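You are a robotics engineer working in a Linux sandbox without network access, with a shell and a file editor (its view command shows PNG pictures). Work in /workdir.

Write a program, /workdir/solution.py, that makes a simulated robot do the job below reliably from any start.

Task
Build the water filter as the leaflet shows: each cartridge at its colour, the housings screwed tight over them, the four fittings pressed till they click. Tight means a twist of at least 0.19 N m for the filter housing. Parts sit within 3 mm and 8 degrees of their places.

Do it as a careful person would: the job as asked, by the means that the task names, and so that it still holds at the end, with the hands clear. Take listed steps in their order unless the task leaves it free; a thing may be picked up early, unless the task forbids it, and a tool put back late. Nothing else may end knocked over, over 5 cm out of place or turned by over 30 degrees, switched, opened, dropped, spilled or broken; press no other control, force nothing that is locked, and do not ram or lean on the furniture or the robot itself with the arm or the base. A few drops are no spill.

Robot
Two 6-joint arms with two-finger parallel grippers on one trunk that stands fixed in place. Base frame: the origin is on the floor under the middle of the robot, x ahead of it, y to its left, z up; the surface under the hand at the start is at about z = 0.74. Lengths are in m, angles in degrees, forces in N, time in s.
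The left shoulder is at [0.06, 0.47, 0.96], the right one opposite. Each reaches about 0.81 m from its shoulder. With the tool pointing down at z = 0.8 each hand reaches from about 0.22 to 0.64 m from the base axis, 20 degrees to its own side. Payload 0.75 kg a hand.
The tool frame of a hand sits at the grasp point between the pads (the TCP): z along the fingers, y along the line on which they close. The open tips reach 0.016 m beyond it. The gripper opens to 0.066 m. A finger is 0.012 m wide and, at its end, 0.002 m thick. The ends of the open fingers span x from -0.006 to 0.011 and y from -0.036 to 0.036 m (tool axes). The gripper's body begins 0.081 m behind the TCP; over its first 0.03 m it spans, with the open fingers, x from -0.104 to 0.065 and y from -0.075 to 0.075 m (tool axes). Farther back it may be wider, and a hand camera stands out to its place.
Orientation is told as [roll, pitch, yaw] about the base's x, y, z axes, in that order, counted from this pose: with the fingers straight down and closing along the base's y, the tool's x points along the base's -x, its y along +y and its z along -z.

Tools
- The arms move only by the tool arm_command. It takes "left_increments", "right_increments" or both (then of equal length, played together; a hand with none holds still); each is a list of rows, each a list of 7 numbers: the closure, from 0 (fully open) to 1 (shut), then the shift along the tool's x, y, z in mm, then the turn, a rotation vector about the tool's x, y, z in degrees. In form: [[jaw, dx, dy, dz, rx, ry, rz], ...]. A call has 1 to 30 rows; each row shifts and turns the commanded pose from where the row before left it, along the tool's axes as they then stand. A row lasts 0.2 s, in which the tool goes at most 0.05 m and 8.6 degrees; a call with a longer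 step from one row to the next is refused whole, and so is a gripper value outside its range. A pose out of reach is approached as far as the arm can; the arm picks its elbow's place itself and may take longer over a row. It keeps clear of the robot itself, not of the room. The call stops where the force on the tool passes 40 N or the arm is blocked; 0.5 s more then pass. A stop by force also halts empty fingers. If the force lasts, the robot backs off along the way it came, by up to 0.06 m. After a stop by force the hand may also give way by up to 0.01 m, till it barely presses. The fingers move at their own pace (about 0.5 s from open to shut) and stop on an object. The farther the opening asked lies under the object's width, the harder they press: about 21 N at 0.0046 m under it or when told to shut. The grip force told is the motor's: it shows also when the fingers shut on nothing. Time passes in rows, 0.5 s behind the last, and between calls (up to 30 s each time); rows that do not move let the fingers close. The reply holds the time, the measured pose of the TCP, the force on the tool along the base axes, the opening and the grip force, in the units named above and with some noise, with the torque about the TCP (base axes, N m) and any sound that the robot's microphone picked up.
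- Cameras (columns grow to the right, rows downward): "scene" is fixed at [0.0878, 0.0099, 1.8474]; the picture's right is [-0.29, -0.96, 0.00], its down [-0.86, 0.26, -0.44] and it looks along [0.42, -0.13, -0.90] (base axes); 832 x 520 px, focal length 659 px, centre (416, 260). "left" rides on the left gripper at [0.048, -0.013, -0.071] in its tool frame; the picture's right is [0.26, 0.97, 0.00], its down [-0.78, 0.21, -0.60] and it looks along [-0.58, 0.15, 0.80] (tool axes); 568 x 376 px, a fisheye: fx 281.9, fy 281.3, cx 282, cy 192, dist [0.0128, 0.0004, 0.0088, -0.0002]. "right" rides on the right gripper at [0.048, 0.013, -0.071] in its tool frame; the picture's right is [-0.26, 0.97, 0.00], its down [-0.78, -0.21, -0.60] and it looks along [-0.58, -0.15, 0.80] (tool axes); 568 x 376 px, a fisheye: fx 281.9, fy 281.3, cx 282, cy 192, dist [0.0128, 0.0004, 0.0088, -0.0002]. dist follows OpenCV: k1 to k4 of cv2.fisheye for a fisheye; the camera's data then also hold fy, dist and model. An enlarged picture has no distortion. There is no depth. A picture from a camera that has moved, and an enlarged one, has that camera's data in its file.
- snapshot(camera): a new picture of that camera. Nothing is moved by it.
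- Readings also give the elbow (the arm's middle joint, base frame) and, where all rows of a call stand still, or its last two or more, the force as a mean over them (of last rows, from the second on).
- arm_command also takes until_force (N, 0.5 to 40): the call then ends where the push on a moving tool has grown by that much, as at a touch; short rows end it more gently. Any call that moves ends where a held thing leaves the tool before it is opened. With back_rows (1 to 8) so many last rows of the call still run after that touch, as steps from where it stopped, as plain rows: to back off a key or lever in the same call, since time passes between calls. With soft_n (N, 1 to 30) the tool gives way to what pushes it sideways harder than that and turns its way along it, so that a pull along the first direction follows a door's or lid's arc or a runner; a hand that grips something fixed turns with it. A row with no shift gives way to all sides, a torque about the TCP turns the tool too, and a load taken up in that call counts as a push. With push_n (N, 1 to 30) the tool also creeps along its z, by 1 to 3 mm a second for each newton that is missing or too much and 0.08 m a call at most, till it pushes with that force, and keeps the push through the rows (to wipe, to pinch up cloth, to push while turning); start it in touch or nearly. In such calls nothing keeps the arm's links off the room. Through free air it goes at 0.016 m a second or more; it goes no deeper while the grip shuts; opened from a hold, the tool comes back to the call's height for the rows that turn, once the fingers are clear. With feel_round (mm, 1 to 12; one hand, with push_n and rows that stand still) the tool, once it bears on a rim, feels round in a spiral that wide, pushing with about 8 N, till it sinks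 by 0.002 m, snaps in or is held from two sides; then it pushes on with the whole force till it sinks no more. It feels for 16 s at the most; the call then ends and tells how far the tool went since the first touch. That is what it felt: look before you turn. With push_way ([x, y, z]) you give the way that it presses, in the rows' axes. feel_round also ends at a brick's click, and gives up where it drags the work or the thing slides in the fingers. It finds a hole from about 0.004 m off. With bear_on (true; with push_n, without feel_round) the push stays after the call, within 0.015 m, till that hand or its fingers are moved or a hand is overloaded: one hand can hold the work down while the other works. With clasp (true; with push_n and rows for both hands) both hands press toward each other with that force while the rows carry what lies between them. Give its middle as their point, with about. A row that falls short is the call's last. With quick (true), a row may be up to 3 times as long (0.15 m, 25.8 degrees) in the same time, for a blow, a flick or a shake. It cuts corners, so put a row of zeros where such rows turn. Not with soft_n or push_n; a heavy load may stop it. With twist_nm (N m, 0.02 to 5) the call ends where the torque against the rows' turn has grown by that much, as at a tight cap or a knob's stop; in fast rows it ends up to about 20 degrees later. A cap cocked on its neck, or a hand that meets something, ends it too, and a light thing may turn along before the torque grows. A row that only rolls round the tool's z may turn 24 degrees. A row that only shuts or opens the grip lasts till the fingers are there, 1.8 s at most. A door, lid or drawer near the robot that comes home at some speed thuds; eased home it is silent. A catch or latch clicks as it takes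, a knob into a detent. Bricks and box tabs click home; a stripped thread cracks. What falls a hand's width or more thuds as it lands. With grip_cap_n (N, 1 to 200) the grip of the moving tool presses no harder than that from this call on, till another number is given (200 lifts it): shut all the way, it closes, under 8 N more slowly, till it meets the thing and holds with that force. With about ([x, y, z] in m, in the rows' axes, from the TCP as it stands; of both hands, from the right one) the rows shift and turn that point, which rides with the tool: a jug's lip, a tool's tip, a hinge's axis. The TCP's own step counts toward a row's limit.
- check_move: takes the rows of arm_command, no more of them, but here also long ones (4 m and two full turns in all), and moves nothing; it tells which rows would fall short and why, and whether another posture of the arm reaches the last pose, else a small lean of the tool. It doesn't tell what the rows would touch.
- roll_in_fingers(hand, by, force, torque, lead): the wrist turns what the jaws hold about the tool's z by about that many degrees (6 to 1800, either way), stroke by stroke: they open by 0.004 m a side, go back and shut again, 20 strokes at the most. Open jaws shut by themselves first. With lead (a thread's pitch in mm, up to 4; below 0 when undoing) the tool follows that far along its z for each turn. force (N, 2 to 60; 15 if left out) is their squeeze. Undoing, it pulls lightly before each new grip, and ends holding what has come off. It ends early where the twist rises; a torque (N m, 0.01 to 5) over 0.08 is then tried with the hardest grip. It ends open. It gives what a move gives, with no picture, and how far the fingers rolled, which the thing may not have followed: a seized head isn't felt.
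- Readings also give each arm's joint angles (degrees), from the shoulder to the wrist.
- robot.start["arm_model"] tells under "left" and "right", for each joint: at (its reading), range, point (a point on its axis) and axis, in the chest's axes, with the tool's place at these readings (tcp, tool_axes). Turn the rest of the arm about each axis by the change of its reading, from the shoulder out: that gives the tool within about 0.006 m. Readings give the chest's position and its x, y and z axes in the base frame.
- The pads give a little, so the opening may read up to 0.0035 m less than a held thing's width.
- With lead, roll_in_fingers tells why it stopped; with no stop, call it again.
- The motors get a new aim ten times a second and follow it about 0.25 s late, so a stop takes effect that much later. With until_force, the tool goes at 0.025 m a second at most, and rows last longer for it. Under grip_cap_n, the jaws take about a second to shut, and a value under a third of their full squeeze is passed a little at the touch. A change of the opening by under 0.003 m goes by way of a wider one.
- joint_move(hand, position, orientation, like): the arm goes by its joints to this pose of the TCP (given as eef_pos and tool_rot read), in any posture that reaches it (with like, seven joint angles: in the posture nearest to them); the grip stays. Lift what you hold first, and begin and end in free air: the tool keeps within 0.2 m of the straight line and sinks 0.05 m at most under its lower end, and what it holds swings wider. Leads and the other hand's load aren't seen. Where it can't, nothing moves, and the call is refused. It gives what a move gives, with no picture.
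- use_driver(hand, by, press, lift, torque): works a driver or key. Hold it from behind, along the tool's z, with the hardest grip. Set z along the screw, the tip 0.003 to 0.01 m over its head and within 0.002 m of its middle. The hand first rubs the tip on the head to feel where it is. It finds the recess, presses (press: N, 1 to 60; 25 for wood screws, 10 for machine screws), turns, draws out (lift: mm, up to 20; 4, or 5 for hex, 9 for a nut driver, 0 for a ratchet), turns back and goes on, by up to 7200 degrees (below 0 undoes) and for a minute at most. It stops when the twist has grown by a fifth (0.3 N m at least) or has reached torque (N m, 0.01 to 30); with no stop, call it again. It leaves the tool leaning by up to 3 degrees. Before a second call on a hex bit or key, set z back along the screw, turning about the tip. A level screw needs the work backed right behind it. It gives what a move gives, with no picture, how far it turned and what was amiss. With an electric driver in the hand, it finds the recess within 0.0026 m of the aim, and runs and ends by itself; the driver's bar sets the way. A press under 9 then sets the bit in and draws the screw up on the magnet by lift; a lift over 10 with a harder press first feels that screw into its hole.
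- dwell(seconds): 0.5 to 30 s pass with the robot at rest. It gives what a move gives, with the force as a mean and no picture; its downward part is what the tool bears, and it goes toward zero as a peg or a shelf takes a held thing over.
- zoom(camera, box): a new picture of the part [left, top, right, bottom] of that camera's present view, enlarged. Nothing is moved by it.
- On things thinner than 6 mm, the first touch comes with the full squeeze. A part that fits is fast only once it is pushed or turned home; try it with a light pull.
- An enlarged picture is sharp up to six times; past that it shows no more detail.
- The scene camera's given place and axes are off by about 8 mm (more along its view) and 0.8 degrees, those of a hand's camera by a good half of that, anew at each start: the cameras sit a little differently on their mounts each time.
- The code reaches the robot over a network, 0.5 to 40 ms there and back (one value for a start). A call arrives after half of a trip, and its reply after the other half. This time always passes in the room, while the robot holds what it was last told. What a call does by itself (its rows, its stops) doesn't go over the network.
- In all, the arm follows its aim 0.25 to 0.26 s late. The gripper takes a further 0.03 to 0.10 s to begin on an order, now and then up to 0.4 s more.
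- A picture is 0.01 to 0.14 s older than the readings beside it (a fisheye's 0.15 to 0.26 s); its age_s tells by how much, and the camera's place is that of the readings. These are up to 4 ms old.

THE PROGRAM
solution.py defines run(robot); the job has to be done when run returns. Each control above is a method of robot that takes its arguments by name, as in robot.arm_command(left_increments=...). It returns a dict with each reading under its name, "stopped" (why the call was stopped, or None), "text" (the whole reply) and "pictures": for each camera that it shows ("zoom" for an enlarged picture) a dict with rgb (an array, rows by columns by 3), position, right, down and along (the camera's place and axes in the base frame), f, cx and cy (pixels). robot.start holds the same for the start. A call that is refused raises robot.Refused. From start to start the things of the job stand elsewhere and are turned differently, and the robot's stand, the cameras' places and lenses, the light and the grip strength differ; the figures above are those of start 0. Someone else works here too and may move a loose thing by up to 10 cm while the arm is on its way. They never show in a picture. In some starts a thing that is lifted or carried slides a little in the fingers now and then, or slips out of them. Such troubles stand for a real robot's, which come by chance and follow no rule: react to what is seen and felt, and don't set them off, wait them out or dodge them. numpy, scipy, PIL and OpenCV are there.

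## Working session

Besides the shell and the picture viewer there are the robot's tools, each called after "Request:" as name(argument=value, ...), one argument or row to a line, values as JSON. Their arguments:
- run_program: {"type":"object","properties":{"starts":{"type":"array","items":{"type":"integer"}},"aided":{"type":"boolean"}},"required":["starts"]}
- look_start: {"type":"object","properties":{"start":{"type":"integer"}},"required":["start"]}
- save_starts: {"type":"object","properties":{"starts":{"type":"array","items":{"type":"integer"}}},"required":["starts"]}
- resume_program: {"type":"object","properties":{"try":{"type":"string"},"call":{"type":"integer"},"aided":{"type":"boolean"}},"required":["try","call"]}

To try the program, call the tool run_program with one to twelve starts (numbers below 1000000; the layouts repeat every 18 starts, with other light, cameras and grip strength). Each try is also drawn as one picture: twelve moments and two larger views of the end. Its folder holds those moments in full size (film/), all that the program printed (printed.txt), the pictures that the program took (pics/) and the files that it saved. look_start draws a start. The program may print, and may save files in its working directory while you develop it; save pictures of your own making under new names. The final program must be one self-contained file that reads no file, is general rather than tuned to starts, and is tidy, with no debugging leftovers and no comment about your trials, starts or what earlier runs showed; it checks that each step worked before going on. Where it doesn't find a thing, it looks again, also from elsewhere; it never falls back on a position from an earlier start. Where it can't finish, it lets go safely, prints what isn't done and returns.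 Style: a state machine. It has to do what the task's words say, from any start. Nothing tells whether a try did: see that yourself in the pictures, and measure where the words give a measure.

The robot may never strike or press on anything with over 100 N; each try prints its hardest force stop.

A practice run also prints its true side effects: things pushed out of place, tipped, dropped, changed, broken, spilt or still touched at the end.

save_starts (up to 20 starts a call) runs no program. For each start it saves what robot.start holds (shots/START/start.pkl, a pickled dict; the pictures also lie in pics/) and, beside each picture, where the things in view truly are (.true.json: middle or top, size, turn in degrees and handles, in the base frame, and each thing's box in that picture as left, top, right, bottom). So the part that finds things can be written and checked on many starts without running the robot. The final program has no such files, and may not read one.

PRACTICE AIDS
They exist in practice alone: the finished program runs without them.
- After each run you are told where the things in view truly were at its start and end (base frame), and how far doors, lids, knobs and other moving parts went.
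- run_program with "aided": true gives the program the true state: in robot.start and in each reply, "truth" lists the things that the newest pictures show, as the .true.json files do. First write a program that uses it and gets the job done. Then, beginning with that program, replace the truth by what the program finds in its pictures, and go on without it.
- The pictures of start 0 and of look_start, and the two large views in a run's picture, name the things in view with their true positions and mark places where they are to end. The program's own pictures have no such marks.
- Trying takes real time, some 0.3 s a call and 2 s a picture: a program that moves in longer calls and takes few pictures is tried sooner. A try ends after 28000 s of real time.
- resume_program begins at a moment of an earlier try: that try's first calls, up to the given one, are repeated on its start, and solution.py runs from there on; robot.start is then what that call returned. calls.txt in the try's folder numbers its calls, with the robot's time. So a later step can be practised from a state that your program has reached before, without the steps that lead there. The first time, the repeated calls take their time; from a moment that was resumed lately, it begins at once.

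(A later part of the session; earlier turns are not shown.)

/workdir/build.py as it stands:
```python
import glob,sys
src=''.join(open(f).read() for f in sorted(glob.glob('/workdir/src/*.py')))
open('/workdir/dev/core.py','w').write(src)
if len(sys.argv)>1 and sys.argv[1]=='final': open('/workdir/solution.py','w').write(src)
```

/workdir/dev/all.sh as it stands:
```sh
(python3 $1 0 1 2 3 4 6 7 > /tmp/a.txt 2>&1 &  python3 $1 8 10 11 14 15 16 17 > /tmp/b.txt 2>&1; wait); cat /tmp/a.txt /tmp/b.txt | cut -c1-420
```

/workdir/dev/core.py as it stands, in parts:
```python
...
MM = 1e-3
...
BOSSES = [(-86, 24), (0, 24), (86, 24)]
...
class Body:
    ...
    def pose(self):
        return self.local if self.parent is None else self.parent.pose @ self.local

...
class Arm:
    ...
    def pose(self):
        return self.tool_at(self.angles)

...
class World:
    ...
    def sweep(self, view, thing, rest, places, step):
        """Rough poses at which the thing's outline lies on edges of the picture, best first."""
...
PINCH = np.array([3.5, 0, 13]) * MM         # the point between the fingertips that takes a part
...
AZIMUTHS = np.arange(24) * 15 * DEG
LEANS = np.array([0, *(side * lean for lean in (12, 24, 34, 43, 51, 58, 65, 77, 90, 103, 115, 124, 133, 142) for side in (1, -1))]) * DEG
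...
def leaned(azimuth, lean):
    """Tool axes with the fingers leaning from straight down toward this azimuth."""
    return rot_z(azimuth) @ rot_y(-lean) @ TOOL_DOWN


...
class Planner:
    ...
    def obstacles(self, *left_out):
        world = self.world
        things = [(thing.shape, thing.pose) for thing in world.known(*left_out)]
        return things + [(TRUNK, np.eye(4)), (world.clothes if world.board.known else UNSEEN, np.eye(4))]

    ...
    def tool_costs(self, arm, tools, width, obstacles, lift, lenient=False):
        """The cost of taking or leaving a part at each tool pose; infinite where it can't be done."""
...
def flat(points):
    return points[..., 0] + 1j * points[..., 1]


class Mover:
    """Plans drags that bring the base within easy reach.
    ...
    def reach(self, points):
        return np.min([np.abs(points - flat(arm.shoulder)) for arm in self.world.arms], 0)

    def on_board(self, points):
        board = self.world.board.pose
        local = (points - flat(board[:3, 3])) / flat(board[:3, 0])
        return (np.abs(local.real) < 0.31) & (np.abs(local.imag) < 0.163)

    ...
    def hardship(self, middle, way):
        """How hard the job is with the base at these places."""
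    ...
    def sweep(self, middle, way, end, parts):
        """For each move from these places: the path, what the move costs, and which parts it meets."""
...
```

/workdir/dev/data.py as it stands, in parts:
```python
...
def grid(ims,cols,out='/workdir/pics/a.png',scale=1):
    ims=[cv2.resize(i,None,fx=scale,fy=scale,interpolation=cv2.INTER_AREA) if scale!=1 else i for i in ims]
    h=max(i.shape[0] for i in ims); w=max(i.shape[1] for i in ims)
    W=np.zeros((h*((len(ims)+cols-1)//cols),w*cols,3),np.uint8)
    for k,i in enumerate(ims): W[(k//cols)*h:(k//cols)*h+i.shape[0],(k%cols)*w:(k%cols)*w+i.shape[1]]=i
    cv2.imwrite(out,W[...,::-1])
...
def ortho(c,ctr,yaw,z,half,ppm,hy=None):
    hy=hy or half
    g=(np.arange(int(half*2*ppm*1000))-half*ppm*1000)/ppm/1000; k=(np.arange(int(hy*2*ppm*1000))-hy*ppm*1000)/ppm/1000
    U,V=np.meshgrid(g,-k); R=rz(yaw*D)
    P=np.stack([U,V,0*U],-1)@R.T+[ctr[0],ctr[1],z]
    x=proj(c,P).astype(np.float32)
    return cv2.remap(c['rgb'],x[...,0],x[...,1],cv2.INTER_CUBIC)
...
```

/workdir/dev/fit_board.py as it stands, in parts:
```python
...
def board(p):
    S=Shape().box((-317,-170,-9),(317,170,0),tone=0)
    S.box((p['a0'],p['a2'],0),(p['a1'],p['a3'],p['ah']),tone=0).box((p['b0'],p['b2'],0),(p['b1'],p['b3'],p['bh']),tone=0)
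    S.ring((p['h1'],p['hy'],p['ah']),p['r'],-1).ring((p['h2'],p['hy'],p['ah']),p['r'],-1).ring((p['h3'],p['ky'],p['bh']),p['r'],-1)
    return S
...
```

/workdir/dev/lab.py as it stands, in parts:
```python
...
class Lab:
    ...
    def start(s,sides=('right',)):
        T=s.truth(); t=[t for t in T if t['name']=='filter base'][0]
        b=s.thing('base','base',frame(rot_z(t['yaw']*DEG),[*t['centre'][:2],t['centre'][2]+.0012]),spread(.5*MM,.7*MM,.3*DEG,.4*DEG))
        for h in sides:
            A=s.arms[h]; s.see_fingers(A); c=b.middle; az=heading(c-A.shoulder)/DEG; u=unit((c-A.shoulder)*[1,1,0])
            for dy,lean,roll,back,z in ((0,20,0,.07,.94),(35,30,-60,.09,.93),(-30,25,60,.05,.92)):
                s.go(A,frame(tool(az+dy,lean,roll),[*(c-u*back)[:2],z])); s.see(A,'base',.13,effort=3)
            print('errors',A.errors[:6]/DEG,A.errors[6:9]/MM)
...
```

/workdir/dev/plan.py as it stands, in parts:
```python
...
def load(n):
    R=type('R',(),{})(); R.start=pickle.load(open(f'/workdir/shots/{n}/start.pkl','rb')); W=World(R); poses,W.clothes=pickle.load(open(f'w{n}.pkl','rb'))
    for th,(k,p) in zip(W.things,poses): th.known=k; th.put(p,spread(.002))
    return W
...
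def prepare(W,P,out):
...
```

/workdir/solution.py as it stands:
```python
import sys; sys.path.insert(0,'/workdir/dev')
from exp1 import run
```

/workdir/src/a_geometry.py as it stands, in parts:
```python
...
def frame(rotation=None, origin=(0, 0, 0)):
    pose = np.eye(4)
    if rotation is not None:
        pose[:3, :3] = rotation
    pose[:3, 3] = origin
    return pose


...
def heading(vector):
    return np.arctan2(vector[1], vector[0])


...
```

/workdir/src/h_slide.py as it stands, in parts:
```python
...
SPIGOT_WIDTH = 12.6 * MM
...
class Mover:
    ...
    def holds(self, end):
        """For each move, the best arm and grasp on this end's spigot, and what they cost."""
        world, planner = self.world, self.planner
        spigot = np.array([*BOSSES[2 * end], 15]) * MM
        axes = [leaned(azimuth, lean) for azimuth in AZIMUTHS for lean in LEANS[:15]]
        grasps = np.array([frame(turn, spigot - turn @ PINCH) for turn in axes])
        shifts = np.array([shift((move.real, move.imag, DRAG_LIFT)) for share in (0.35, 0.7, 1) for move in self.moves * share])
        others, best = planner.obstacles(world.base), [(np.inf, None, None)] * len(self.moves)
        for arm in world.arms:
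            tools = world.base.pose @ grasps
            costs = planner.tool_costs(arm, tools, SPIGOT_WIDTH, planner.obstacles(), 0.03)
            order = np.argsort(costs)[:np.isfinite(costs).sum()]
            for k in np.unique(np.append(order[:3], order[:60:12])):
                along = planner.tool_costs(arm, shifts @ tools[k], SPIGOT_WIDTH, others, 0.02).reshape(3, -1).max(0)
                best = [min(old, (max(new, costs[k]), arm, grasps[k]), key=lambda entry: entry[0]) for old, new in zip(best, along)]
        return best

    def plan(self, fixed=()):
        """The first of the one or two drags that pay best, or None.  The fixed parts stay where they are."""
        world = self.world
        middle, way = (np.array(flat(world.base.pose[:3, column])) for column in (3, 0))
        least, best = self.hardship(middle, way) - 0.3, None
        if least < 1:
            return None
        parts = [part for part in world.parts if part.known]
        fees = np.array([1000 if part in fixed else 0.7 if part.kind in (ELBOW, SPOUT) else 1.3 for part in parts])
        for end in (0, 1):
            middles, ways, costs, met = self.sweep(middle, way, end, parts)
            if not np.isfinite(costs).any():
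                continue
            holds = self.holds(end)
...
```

View /workdir/shots/3/pics/000_scene.png

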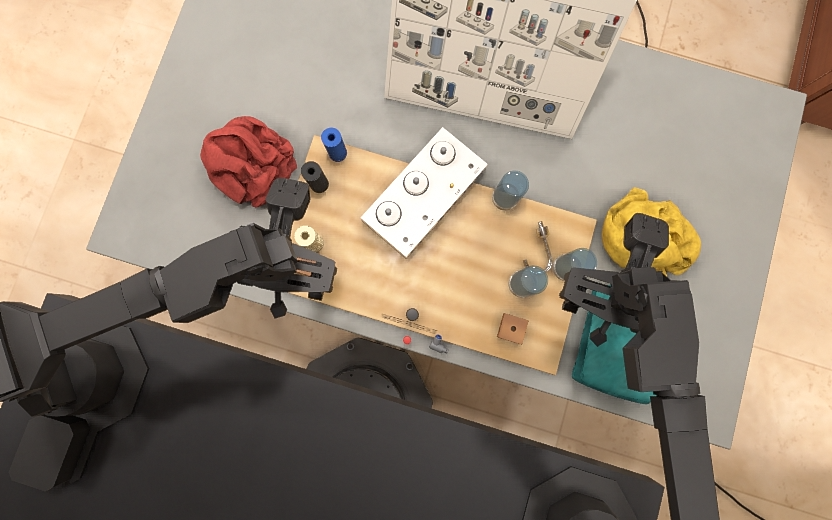

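```bash
cd /workdir/dev; cat top.py diag.py; cat exp1.py | head -90; ls ../shots/3 ../shots/3/pics; nproc; free -m
```

```text
import data,pickle,sys,cv2,numpy as np
ims=[]
for n in map(int,sys.argv[1:]):
    c=pickle.load(open(f'/workdir/shots/{n}/start.pkl','rb'))['pictures']['scene']
    im=np.ascontiguousarray(data.ortho(c,(.52,-.12),-90,.76,.42,.6,.33))
    px=lambda x,y:(int((-(y+.12)+.42)*600),int((.33-(x-.52))*600))
    for sy in (.47,-.47):
        for r in (.6,.68): cv2.circle(im,px(.06,sy),int(r*600),(255,0,0) if r>.65 else (0,160,0),1)
    cv2.putText(im,str(n),(5,25),0,.9,(255,255,0),2); ims.append(im)
data.grid(ims,3)
from plan import *
P=None
for a in sys.argv[1:]:
    n,k=a.split(':'); n=int(n); W=load(n)
    if P is None: P=Planner(W)
    P.world=W
    i=dict(e=8,s=9,h=None)[k]
    if i is None:
        th=[t for t in W.parts[3:6] if t.pose[2,2]<.5][0]; seat=HOUSING_SEATS[1]
        for t in W.parts[:3]: t.put(CARTRIDGE_SEATS[t.kind].pose,spread(.001),W.base)
    else:
        th=W.parts[i]; seat=FITTING_SEATS[th.kind]
        for t in W.parts[:3]: t.put(CARTRIDGE_SEATS[t.kind].pose,spread(.001),W.base)
        for t,s in zip(W.parts[3:6],HOUSING_SEATS): t.put(s.pose,spread(.001),W.base)
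        for t in W.parts[6:i]: t.put(FITTING_SEATS[t.kind].pose,spread(.001),W.base)
    G=P.grasps[th.kind]; ob=P.obstacles(th)
    print(a,'at',th.middle,'zaxis',th.pose[:3,2],'xaxis',th.pose[:3,0],'grasps',len(G.poses),'way_in',G.way_in(th.pose[2,:3]).sum())
    for arm in W.arms:
        s=P.grasp_costs(arm,th.kind,np.array([th.pose]),ob,HOVER)[0]; s0=P.grasp_costs(arm,th.kind,np.array([th.pose]),[],HOVER)[0]
        e=P.grasp_costs(arm,th.kind,np.array([W.base.pose@seat.pose]),ob,seat.depth*MM+.025)[0]
        print('  ',arm.side,'dist',norm((th.middle-arm.shoulder)[:2]).round(2),'starts',np.isfinite(s).sum(),'no obst',np.isfinite(s0).sum(),'ends',np.isfinite(e).sum(),'dist',norm((apply(W.base.pose,seat.pose[:3,3])-arm.shoulder)[:2]).round(2))
        w=G.way_in(th.pose[2,:3]); tools=th.pose@G.poses; reach=w&np.isfinite(P.strain(arm,tools,(0,HOVER)))
        res=[]
        for j in np.nonzero(reach)[0]:
            c,r,room=gripper_balls(opening_for(G.widths[j])); pts=place_points(tools[j:j+1],c)
            g=[(P.clearance(pts,r+room,[])[0],'table')]+[(P.clearance(pts,r+room,[(t.shape,t.pose)])[0],t.kind.name) for t in W.known(th)]+[(P.clearance(pts,r+room,[(W.clothes,np.eye(4))])[0],'cloth')]
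            m=min(g,key=lambda e:e[0]); res.append((round(m[0]/MM,1),m[1],round(G.widths[j]/MM),round(np.degrees(np.arccos(-tools[j,2,2])))))
        print('      reach',reach.sum(),sorted(res)[::-1][:5], 'low',((th.points[:,2]-W.level(th.points)).min()/MM).round(1))
import dbg,pickle
from dbg import *
P=builtins.print
def truth(R):
    tr=R.snapshot(camera='scene')['truth']; o=[]
    for n in ('filter base','board'):
        t=[t for t in tr if n in t['name']]
        o+= [*(np.array(t[0]['centre'])/MM),t[0]['yaw'],t[0]['tilt']] if t else [np.nan]*5
    return np.array(o)
def wiggle(job,arm,n,rng):
    sg=1 if arm.side=='right' else -1; k=0
    while k<n:
        r=rng.uniform(.25,.72); az=sg*rng.uniform(-40,30)*DEG
        T=frame(leaned(az+rng.uniform(-1,1),rng.uniform(0,1.))@rot_z(rng.uniform(-1.5,1.5)),arm.shoulder+[r*np.cos(az),r*np.sin(az),rng.uniform(.0,.06)])
        q=arm.solve(T)
        if joint_margin(q)<5*DEG or T[0,3]<.3 or T[0,3]>.66: continue
        k+=1; s=rng.choice([-1,1],6); arm.command([q],rest=1)
        for w in (s,-s): arm.command(np.linspace(arm.aim,q+w*2*DEG,4)[1:],rest=1)
def tool_for(job,arm,points,width,obst,pref=None):
    tools=np.array([frame(ax,p-ax@PINCH) for p in points for ax in [leaned(a,l) for a in AZIMUTHS for l in LEANS[:13]]])
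    c=job.planner.tool_costs(arm,tools,width,obst,HOVER)
    if pref: c=c+pref(tools)
    return tools[c.argmin()],c.min()
def drag(arm,spot,way,dist,lift,limit):
    start=arm.pose; F=np.zeros(3); out=[]
    for k in range(14):
        p=apply(arm.pose,PINCH); done=(p-apply(start,PINCH))@way
        if done>dist: break
        goal=shift(way*(done+.015)+UP*(p[2]-apply(start,PINCH)[2]))@start
        J=arm.joint_twists(p); band=play(arm.readings)
        w=np.linalg.solve(J.T,STIFFNESS*(arm.aim-arm.readings-band.mean(0))); F=w[:3]*(1,1,0)
        if k==0: F=way*4
        if norm(F)>limit: F*=limit/norm(F)
        aim=arm.solve(goal)-arm.errors[:6]+band.mean(0)+J[:3].T@(F+UP*lift)/STIFFNESS
        ok=arm.command(np.linspace(arm.aim,aim,4)[1:])
        t=twist_between(start,arm.pose,apply(start,PINCH)); log('drag',k,'F',F,'read',arm.reply[arm.side+'_contact_force'],t[:3]/MM,t[3:]/DEG,'gap',arm.gap)
        out.append(f"{t[:3]@way/MM:.0f}:{-np.dot(arm.reply[arm.side+'_contact_force'],way):.0f}")
        if not ok: break
    P(' drag',*out); arm.push(np.zeros(3),apply(arm.pose,PINCH),3)
def run(robot):
    R=Rob(robot); job=S['job']=Job(R); W=job.world; A,B=W.arms; K=job.skills; rng=np.random.default_rng(int(abs(A.readings[0])*1e4)); t=time.time()
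    try:
        job.look_round(); wiggle(job,A,4,rng); K.park(A); wiggle(job,B,2,rng)
        K.call(B); K.call(A); K.park(A); t0=truth(R)
        spig=apply(W.base.pose,np.array([(*p,14) for p in BOSSES])*MM); pl=job.planner
        way=unit((A.shoulder-spig[1])*(1,.5,0))
        tool,c=tool_for(job,A,spig[1:2],.0126,pl.obstacles(W.base))
        if not np.isfinite(c): tool,c=tool_for(job,A,spig,.0126,pl.obstacles(W.base))
        P('grasp lean',round(np.degrees(np.arccos(-tool[2,2]))),apply(inverse(W.base.pose)@tool,PINCH)/MM,'way',way*10,'grip',A.reply['right_finger_force'])
        A.jaw=1-.03/OPEN; K.go(A,A.solve(raised(tool,HOVER))); rel=inverse(W.base.pose)@tool; K.find_base(A.look(cube(tool[:3,3],.1))); tool=W.base.pose@rel
        A.line(raised(tool,.02),.012); A.settle(raised(tool,.02),2*MM,PINCH,1); A.line(tool,.006); A.settle(tool,1.5*MM,PINCH,2); A.grip(0)
        P('gap',A.gap,A.reply['right_finger_force']); save(job,'x')
        drag(A,None,way,.012,0,30); t1=truth(R); P('free',t1-t0)
        x,y=np.meshgrid(np.arange(-.29,.3,.03),np.arange(-.14,.15,.03)); spots=apply(W.board.pose,np.column_stack([x.ravel(),y.ravel(),0*x.ravel()+.008]))
        d=t1-t0; spots=spots[W.base.distance(spots-way*.1)>.04]
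        ob=pl.obstacles()+[(A.shape(),np.eye(4)),(A.shape(),shift(way*.12))]
        def pref(T): r=unit((T[:,:3,3]-B.shoulder)*(1,1,0)); return 6*np.abs((T[:,:3,3]-spig[1])@cross(UP,way))+3*np.abs(T[:,:3,2]@np.eye(3)[2]+1)
        hold,c=tool_for(job,B,spots[norm((spots-B.shoulder)[:,:2])<.6],-.014,ob,pref)
        P('hold',hold[:3,3]/MM,round(c,1),'lean',round(np.degrees(np.arccos(-hold[2,2]))))
        B.jaw=1.; K.go(B,B.solve(raised(hold,HOVER))); B.line(raised(hold,-.008),.008); tip=apply(B.pose,PINCH)
        for f in (10,25): B.push(-UP*f,tip); log('hold',B.reply['left_contact_force'],(apply(B.pose,PINCH)-tip)/MM)
        P('press',B.reply['left_contact_force'],(apply(B.pose,PINCH)-tip)/MM)
        drag(A,None,way,.07,0,30); t2=truth(R); P('held',t2-t1,'B',(apply(B.pose,PINCH)-tip)/MM)
        drag(A,None,way,.04,8,30); t3=truth(R); P('held+lift',t3-t2,'B',(apply(B.pose,PINCH)-tip)/MM)
        B.push(np.zeros(3),tip); A.grip(.03); B.line(raised(B.pose,.05)); A.line(raised(A.pose,.05))
    except Exception: P(traceback.format_exc()[-500:])
    P('real',round(time.time()-t),'sim',S['t'])
../shots/3:
pics
start.pkl

../shots/3/pics:
000_left.json
000_left.png
000_left.true.json
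000_right.json
000_right.png
000_right.true.json
000_scene.json
000_scene.png
000_scene.true.json
2
               total        used        free      shared  buff/cache   available
Mem:            3984         319        3567          13         322        3665
Swap:              0           0           0
```

```bash
cd /workdir/dev; python3 top.py 2 3 6 7 8 9 13 14 15; python3 -c "
from PIL import Image; print(Image.open('/workdir/pics/a.png').size)"
```

```text
(1512, 1188)
```

View /workdir/pics/a.png

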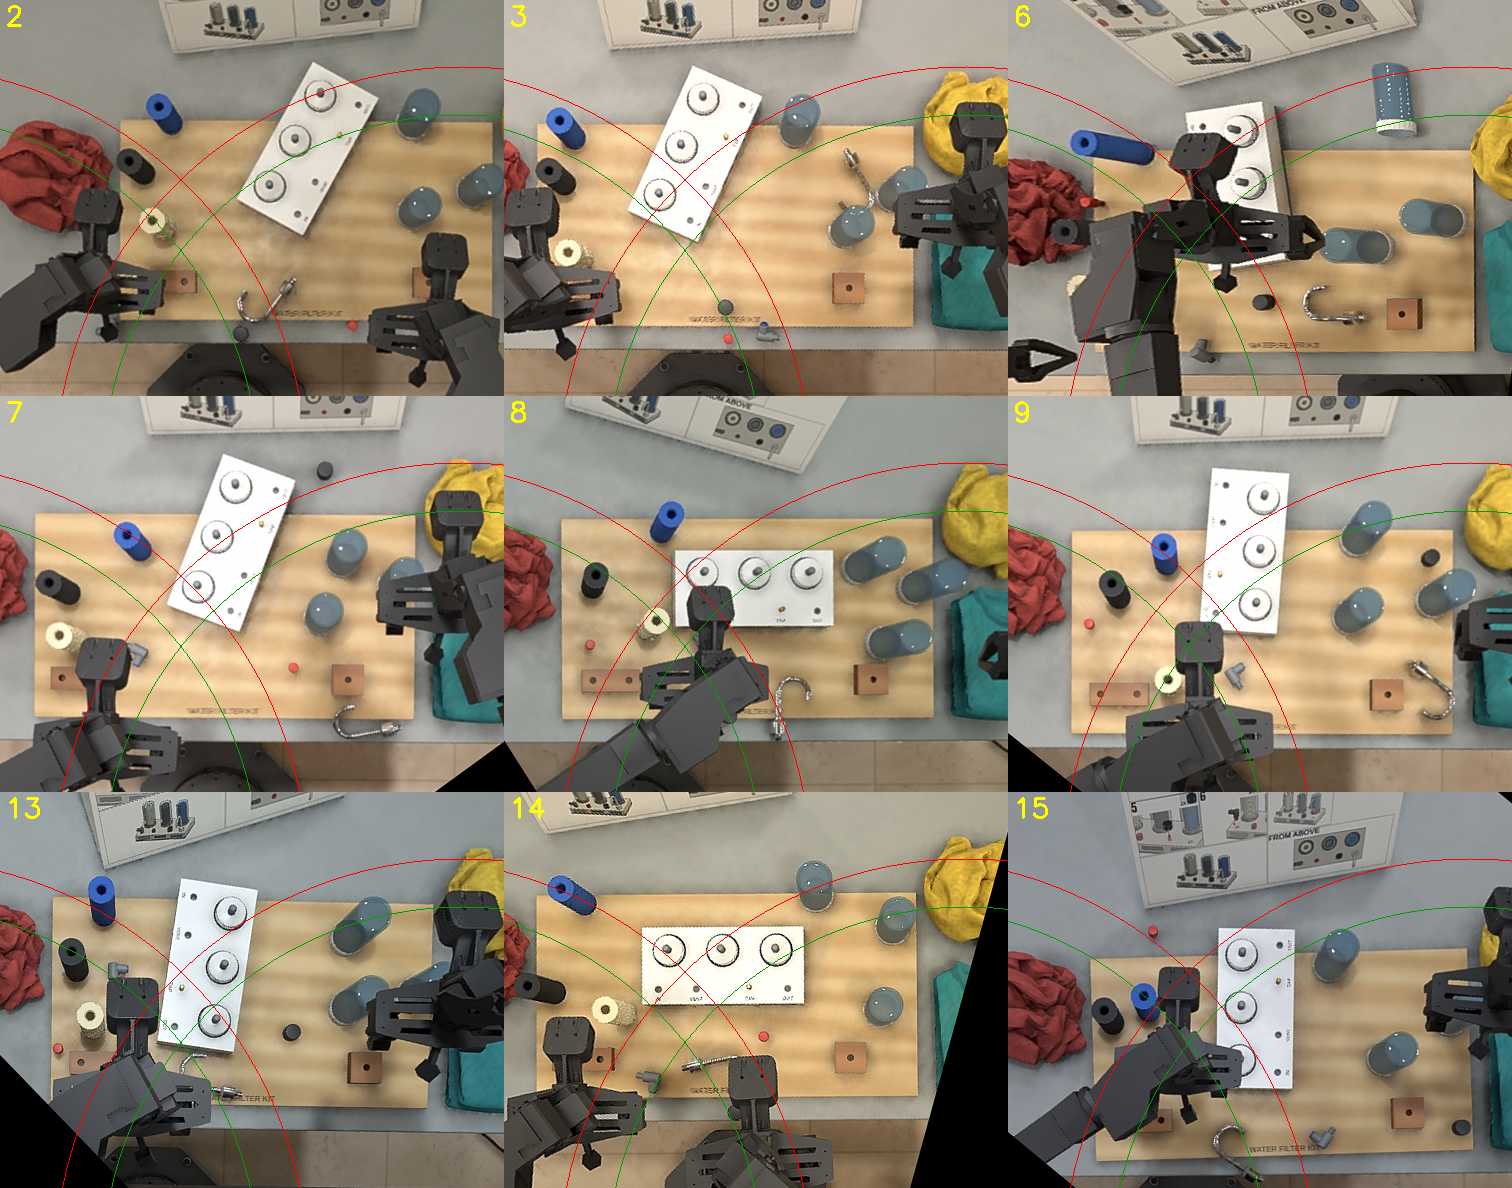

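```bash
cd /workdir/dev; cat > t5.py <<'E'
from plan import *
P=None
for n in map(int,sys.argv[1:]):
    W=load(n)
    if P is None: P=Planner(W)
    P.world=W; M=Mover(W,P)
    middle, way = (np.array(flat(W.base.pose[:3, c])) for c in (3, 0))
    print(n,'base',np.round(middle,3),np.angle(way)/DEG,'tilt',np.degrees(np.arccos(W.base.pose[2,2])).round(1),W.base.pose[2,3].round(4),'board',W.board.pose[:2,3].round(3),heading(W.board.pose[:,0])/DEG,'hard',M.hardship(middle,way))
    for end in (0,1):
        a,b,c,met=M.sweep(middle,way,end,W.parts)
        print('  end',end,np.isfinite(c).sum(),M.on_board(middle+way*M.FEET[end]), 'reach',M.reach(middle+way*M.HANDLES[end]).round(3))
E
python3 t5.py 2 3 6 7 8; grep -h -i "base" ../shots/{3,7,9}/pics/000_scene.true.json | cut -c1-300 | head; python3 - <<'E'
import json
for n in range(18):
    t=json.load(open(f'/workdir/shots/{n}/pics/000_scene.true.json'))
    t=t if isinstance(t,list) else list(t.values())[0]
    for o in t:
        if 'filter base' in o['name']: print(n,{k:v for k,v in o.items() if k in('centre','yaw','tilt','size')})
E
```

```text
2 base (0.603-0.227j) -28.9433179475283 tilt 0.6 0.7809 board [ 0.49 -0.23] -90.17694668158354 hard 8.845589936653806
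  end 0 0 [False False] reach 0.569
  end 1 126 [ True  True] reach 0.668
3 base (0.596-0.028j) -24.00811026828746 tilt 0.4 0.782 board [ 0.48 -0.08] -90.1198177087587 hard 41.77602741401517
  end 0 0 [False False] reach 0.642
  end 1 99 [ True  True] reach 0.757
6 base (0.529-0.106j) -171.16031184368376 tilt 0.9 0.7812 board [ 0.42 -0.16] -89.90278324410136 hard 15.289042580511625
  end 0 127 [ True  True] reach 0.661
  end 1 0 [False False] reach 0.508
7 base (0.597-0.082j) -20.575057869881828 tilt 0.5 0.7822 board [ 0.48 -0.07] -90.46264745268394 hard 30.30946942522599
  end 0 0 [False False] reach 0.641
  end 1 133 [ True  True] reach 0.732
8 base (0.533-0.122j) -89.85960811488586 tilt 0.3 0.7831 board [ 0.49 -0.12] -89.78505222922924 hard 7.257069172083072
  end 0 99 [ True  True] reach 0.66
  end 1 100 [ True  True] reach 0.563
{"time_s": 0.0, "things": [{"name": "filter base", "centre": [0.593, -0.02, 0.777], "size": [0.26, 0.124, 0.059], "yaw": -24.0, "tilt": 1, "foot_top_z": [0.744, 0.809], "box": [361, 127, 488, 259]}, {"name": "sediment cartridge", "centre": [0.424, 0.171, 0.795], "size": [0.039, 0.039, 0.092], "yaw":
{"time_s": 0.0, "things": [{"name": "filter base", "centre": [0.595, -0.083, 0.777], "size": [0.26, 0.124, 0.059], "yaw": -20.0, "tilt": 1, "foot_top_z": [0.744, 0.809], "box": [393, 164, 543, 293]}, {"name": "sediment cartridge", "centre": [0.437, 0.173, 0.795], "size": [0.039, 0.039, 0.092], "yaw"
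{"time_s": 0.0, "things": [{"name": "filter base", "centre": [0.591, -0.086, 0.776], "size": [0.26, 0.124, 0.059], "yaw": 176.0, "tilt": 1, "foot_top_z": [0.744, 0.809], "box": [293, 173, 425, 315]}, {"name": "sediment cartridge", "centre": [0.377, 0.034, 0.795], "size": [0.039, 0.039, 0.092], "yaw"Traceback (most recent call last):
  File "<stdin>", line 5, in <module>
TypeError: 'float' object is not iterable
```

```bash
cd /workdir; python3 - <<'E'
import re
p='src/h_slide.py'; s=open(p).read()
s=s.replace("""        spigot = np.array([*BOSSES[2 * end], 15]) * MM
        axes = [leaned(azimuth, lean) for azimuth in AZIMUTHS for lean in LEANS[:15]]
        grasps = np.array([frame(turn, spigot - turn @ PINCH) for turn in axes])
""","""        axes = [leaned(azimuth, lean) for azimuth in AZIMUTHS for lean in LEANS[:15]]
        grasps = np.array([frame(turn, np.array([*BOSSES[2 * end], 19.5 + 4 * turn[2, 2]]) * MM - turn @ PINCH) for turn in axes])
""")
s=s.replace("costs = planner.tool_costs(arm, tools, SPIGOT_WIDTH, planner.obstacles(), 0.03)","costs = planner.tool_costs(arm, tools, SPIGOT_WIDTH, others, 0.03) + 3 * (tools[:, 2, 2] > -0.4)")
open(p,'w').write(s)
E
python3 build.py; cd dev; sed -i 's/^  for n in map(int,sys.argv\[1:\]):$/  for n in map(int,sys.argv[1:]):/' plan.py; cat > t6.py <<'E'
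from plan import *
P=None
for n in map(int,sys.argv[1:]):
    W=load(n); t=time.time()
    if P is None: P=Planner(W)
    P.world=W; out=[]; M=Mover(W,P); h=lambda: round(float(M.hardship(*(np.array(flat(W.base.pose[:3, c])) for c in (3, 0)))),1)
    h0=h(); prepare(W,P,out); print(n,h0,*out,h(),f'{time.time()-t:.0f}s',flush=True)
E
sh all.sh t6.py
```

```text
0 0.6 @0.41,-0.12,18 0.6 2s
1 0.3 early-sp:NONE @0.42,-0.17,-93 0.3 4s
2 8.8 clear-sp:r46>51h DRAG-r34(-10,0) @0.51,-0.21,-40 0.0 8s
3 41.8 DRAG-r58(-10,-2) DRAG-r24(-5,-8) @0.47,-0.08,-62 1.5 4s
4 2.4 @0.41,-0.23,-164 2.4 2s
6 15.3 clear-kn:r0>0t clear-sp:r42>58h DRAG-r50(-12,-10) @0.42,-0.16,159 1.0 7s
7 30.3 clear-el:l27>64h DRAG-r58(-12,2) DRAG-r24(-2,-2) @0.45,-0.07,-30 1.4 8s
8 7.3 clear-el:r27>26t DRAG-r24(-10,-2) @0.47,-0.15,-64 0.0 9s
10 0.2 @0.47,-0.17,-90 0.2 0s
11 0.0 @0.45,-0.18,-3 0.0 0s
14 21.2 clear-st:r12>12h clear-sp:r34>58h DRAG-l43(-12,-5) @0.50,-0.12,-57 1.1 7s
15 4.2 clear-ho:r12>12t DRAG-r24(-2,-8) @0.46,-0.16,-20 0.0 4s
16 2.8 DRAG-r11(5,2) @0.43,-0.21,5 0.1 1s
17 9.9 clear-ho:NONE clear-ca:l1>0t DRAG-l24(-10,2) DRAG-r12(-2,-2) @0.45,-0.05,-73 0.6 9s
```

```bash
cd /workdir; sed -i 's/        if least < 1:$/        if least < 4:/' src/h_slide.py; python3 build.py; cd dev; sh all.sh plan.py; python3 diag.py 0:e 2:e 6:e 17:e 1:s 7:s | cut -c1-260
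```

```text
0 21s @0.41,-0.12,18 2s ca:l34>34(0.2) ca:l24>24(0.0) ca:r13>12(0.0) ho:r24>24(0.1) [r22/170] ho:r0>0(0.0) [r0/320] ho:r34>34(0.2) [r0/320] st:r12>12(0.2) kn:r12>12(0.1) el:NONE sp:r9>6t(8.4),r53>43h,r34>34
1 19s early-sp:NONE @0.42,-0.17,-93 4s ca:l50>51t(2.9),r24>24 ca:l51>51(0.6) ca:r23>24(0.0) ho:r12>12(0.0) [r0/320] ho:r0>0(0.0) [r0/320] ho:r52>52t(5.6),r32>58 [r0/315] st:l33>34(0.5) kn:r24>24(0.2) el:l29>30t(9.4),l6>6t,l26>64h,l34>34 sp:NONE
2 19s clear-sp:r46>51h DRAG-r34(-10,0) @0.51,-0.21,-40 9s ca:r58>58(1.4) ca:r43>43(0.8) ca:r25>24(0.0) ho:r12>12(0.0) [r0/315] ho:r12>12(0.0) [r0/320] ho:r12>12(0.0) [r0/320] st:r24>24(0.1) kn:r12>12(0.1) el:l6>2t(5.9),l26>64h,r16>16 sp:r34>34(0.4)
3 20s DRAG-r58(-10,-2) DRAG-r24(-5,-8) @0.47,-0.08,-62 2s ca:l58>58(1.8) ca:l34>34(0.2) ca:l11>12(0.0) ho:r24>24(0.1) [l38/155] ho:r24>24(0.0) [r30/160] ho:r24>24(0.0) [r0/320] st:r12>12(0.1) kn:r12>12(0.0) el:r8>24t(6.6),r42>48h,r16>16 sp:r47>51h(4.0),r43>43
4 35s @0.41,-0.23,-164 0s ca:r34>34(0.2) ca:r43>43(0.5) ca:r12>12(0.0) ho:r0>0(0.0) [r0/315] ho:r12>12(0.0) [r0/320] ho:r21>13t(3.6),r25>65 [r0/320] st:r24>24(0.0) kn:r18>43(0.2) el:r27>64h(4.9),r8>8 sp:r23>19t(6.5),l53>43h,r34>34
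6 17s clear-kn:r0>0t clear-sp:r42>58h DRAG-r50(-12,-10) @0.42,-0.16,159 7s ca:l34>34(0.1) ca:r34>34(0.3) ca:r24>24(0.0) ho:r0>0(0.0) [r0/320] ho:r0>0(0.0) [r0/320] ho:r34>34t(3.6),l39>51 [r0/320] st:l51>51(1.2) kn:r24>24(0.1) el:l20>12h(2.8),r8>8 sp:r43>43(0.8)
7 15s clear-el:l27>64h DRAG-r58(-12,2) DRAG-r24(-2,-2) @0.45,-0.07,-30 6s ca:l51>51(0.5) ca:l24>24(0.0) ca:l11>12(0.0) ho:r25>24(0.0) [r30/140] ho:r24>24(0.0) [r14/165] ho:r12>12(0.0) [r0/320] st:r12>12(0.1) kn:r43>43(0.7) el:l34>34(0.4) sp:NONE
8 23s clear-el:r27>26t DRAG-r24(-10,-2) @0.47,-0.15,-64 7s ca:r58>58(1.3) ca:l51>51(0.6) ca:r24>24(0.0) ho:r12>12(0.0) [r0/320] ho:r12>12(0.0) [r0/320] ho:r12>12(0.0) [r0/315] st:l43>43(0.8) kn:r9>12(0.0) el:r42>48h(3.0),r34>34 sp:r7>6t(5.5),r53>43h,r43>43
10 12s @0.47,-0.17,-90 0s ca:r51>51(0.8) ca:l58>58(1.1) ca:r24>24(0.0) ho:r24>24(0.1) [r14/160] ho:r0>0(0.0) [r0/320] ho:r13>12(0.0) [r0/320] st:r12>12(0.1) kn:r8>34(0.3) el:l26>64h(3.2),r24>24 sp:r54>43h(4.0),r34>34
11 21s @0.45,-0.18,-3 0s ca:l43>43t(2.9),r24>24 ca:l51>51(0.5) ca:l34>34(0.2) ho:r12>12(0.0) [r0/320] ho:r0>0(0.0) [r0/315] ho:r43>43t(4.0),r25>65 [r0/320] st:r12>12(0.1) kn:r12>12(0.3) el:r41>48h(4.1),r16>16 sp:r37>51h(3.6),r34>34
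14 18s clear-st:r12>12h clear-sp:r34>58h DRAG-l43(-12,-5) @0.50,-0.12,-57 7s ca:l34>34t(3.7),r58>58 ca:l52>51(0.6) ca:l22>24(0.1) ho:r24>24(0.0) [r22/145] ho:r24>24(0.0) [r14/160] ho:r34>34(0.1) [r14/165] st:r12>12(0.1) kn:r12>12(0.1) el:r10>10t(5.5),r42>48h,r34>34 sp:l0>0h(2.9),r43>43
15 36s @0.49,-0.11,-1 0s ca:r34>34(0.2) ca:l43>43(0.4) ca:r13>12(0.0) ho:r34>34(0.2) [r38/115] ho:r12>12(0.0) [r0/315] ho:r0>0(0.0) [r0/320] st:l43>43h(2.8),r24>24 kn:r24>24(0.1) el:r7>6t(5.4),r42>48h,r34>34 sp:l51>51h(6.5),l0>0h,r34>34
16 21s @0.38,-0.23,11 0s ca:r24>25(0.0) ca:r34>33(0.2) ca:r1>1(0.0) ho:r0>1(0.0) [r0/320] ho:r0>1(0.0) [r0/320] ho:r0>1(0.0) [r0/320] st:r12>12(0.1) kn:r34>34(0.3) el:l35>40t(7.6),l26>64h,r16>16 sp:r35>58h(4.3),r34>34
17 23s clear-ho:NONE clear-ca:l1>0t DRAG-l24(-10,2) @0.46,-0.04,-65 8s ca:l50>51(1.1) ca:l24>24(0.0) ca:l12>12(0.0) ho:r34>34(0.2) [l0/315] ho:r24>24(0.0) [r30/135] ho:r52>52t(5.1),r32>58 [r30/165] st:r12>12(0.1) kn:r13>12(0.0) el:NONE sp:r30>31t(8.2),r53>43h,r34>34
0:e at [0.64 0.12 0.75] zaxis [-0.98  0.21 -0.02] xaxis [ 0.21  0.98 -0.07] grasps 342 way_in 71
   right dist 0.83 starts 0 no obst 0 ends 19 dist 0.39
      reach 0 [] low -9.1
   left dist 0.68 starts 0 no obst 4 ends 0 dist 0.7
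      reach 10 [(np.float64(-4.5), 'board', 34, 27), (np.float64(-5.1), 'board', 34, 27), (np.float64(-5.4), 'board', 34, 35), (np.float64(-5.5), 'board', 34, 35), (np.float64(-6.3), 'board', 34, 43)] low -9.1
2:e at [0.3  0.11 0.75] zaxis [-0.98  0.19  0.06] xaxis [ 0.18  0.98 -0.1 ] grasps 342 way_in 72
   right dist 0.63 starts 0 no obst 10 ends 31 dist 0.51
      reach 11 [(np.float64(-2.5), 'board', 39, 11), (np.float64(-2.9), 'board', 39, 15), (np.float64(-3.3), 'board', 39, 19), (np.float64(-3.5), 'board', 39, 27), (np.float64(-3.6), 'board', 39, 43)] low -0.2
   left dist 0.43 starts 16 no obst 43 ends 0 dist 0.81
      reach 61 [(np.float64(2.3), 'table', 34, 6), (np.float64(2.2), 'table', 34, 6), (np.float64(1.9), 'table', 34, 8), (np.float64(1.8), 'table', 34, 8), (np.float64(1.7), 'table', 34, 11)] low -0.2
6:e at [ 0.25 -0.03  0.76] zaxis [0.53 0.1  0.84] xaxis [ 0.83  0.15 -0.54] grasps 342 way_in 82
   right dist 0.48 starts 26 no obst 63 ends 0 dist 0.7
      reach 68 [(np.float64(13.5), 'board', 18, 2), (np.float64(13.4), 'board', 18, 2), (np.float64(13.0), 'board', 18, 8), (np.float64(12.9), 'board', 18, 11), (np.float64(12.9), 'board', 18, 8)] low -0.8
   left dist 0.54 starts 26 no obst 62 ends 0 dist 0.77
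      reach 66 [(np.float64(13.5), 'board', 18, 2), (np.float64(13.4), 'board', 18, 2), (np.float64(13.0), 'board', 18, 8), (np.float64(12.9), 'board', 18, 11), (np.float64(12.9), 'board', 18, 8)] low -0.8
17:e at [0.69 0.17 0.75] zaxis [ 0.84  0.54 -0.02] xaxis [ 0.54 -0.84 -0.06] grasps 342 way_in 71
   right dist 0.9 starts 0 no obst 0 ends 6 dist 0.67
      reach 0 [] low -0.1
   left dist 0.7 starts 0 no obst 3 ends 31 dist 0.6
      reach 8 [(np.float64(-0.3), 'board', 39, 45), (np.float64(-4.7), 'board', 39, 53), (np.float64(-9.7), 'cloth', 39, 41), (np.float64(-14.6), 'table', 39, 49), (np.float64(-18.6), 'board', 39, 61)] low -0.1
1:s at [ 0.51 -0.18  0.76] zaxis [-0.19  0.98 -0.08] xaxis [0.98 0.19 0.04] grasps 1529 way_in 202
   right dist 0.53 starts 0 no obst 153 ends 51 dist 0.37
      reach 161 [(np.float64(-8.7), 'housing', 25, 40), (np.float64(-9.8), 'housing', 25, 49), (np.float64(-10.2), 'board', 25, 49), (np.float64(-12.1), 'housing', 25, 13), (np.float64(-13.0), 'housing', 9, 24)] low -1.3
   left dist 0.79 starts 0 no obst 0 ends 0 dist 0.81
      reach 0 [] low -1.3
7:s at [ 0.3  -0.3   0.75] zaxis [-0.19  0.98 -0.03] xaxis [0.93 0.19 0.32] grasps 1529 way_in 185
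   right dist 0.29 starts 1 no obst 5 ends 22 dist 0.7
      reach 136 [(np.float64(1.3), 'board', 9, 19), (np.float64(1.2), 'board', 9, 26), (np.float64(0.7), 'board', 9, 7), (np.float64(0.5), 'board', 9, 22), (np.float64(0.5), 'board', 9, 15)] low -8.0
   left dist 0.81 starts 0 no obst 0 ends 0 dist 0.88
      reach 0 [] low -8.0
```

```bash
cd /workdir/dev; cat > t7.py <<'E'
import data,pickle,sys,cv2,numpy as np
ims=[]
for n,xy in ((0,(.64,.12)),(17,(.69,.17)),(1,(.51,-.18)),(7,(.3,-.3))):
    d=pickle.load(open(f'/workdir/runs/006_start{n}/data.pkl','rb'))
    c=pickle.load(open(f'/workdir/shots/{n}/start.pkl','rb'))['pictures']['scene']
    ims.append(np.ascontiguousarray(data.ortho(c,xy,-90,.75,.14,1.6,.14)))
data.grid(ims,4)
E
python3 t7.py; grep -n "def ortho" -A8 data.py
```

```text
20:def ortho(c,ctr,yaw,z,half,ppm,hy=None):
21-    hy=hy or half
22-    g=(np.arange(int(half*2*ppm*1000))-half*ppm*1000)/ppm/1000; k=(np.arange(int(hy*2*ppm*1000))-hy*ppm*1000)/ppm/1000
23-    U,V=np.meshgrid(g,-k); R=rz(yaw*D)
24-    P=np.stack([U,V,0*U],-1)@R.T+[ctr[0],ctr[1],z]
25-    x=proj(c,P).astype(np.float32)
26-    return cv2.remap(c['rgb'],x[...,0],x[...,1],cv2.INTER_CUBIC)
27-def mosaic(d):
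28-    t=d['tiles']; c=dict(t[0]); c['rgb']=np.hstack([np.vstack([t[0]['rgb'],t[1]['rgb']]),np.vstack([t[2]['rgb'],t[3]['rgb']])]); return c
```

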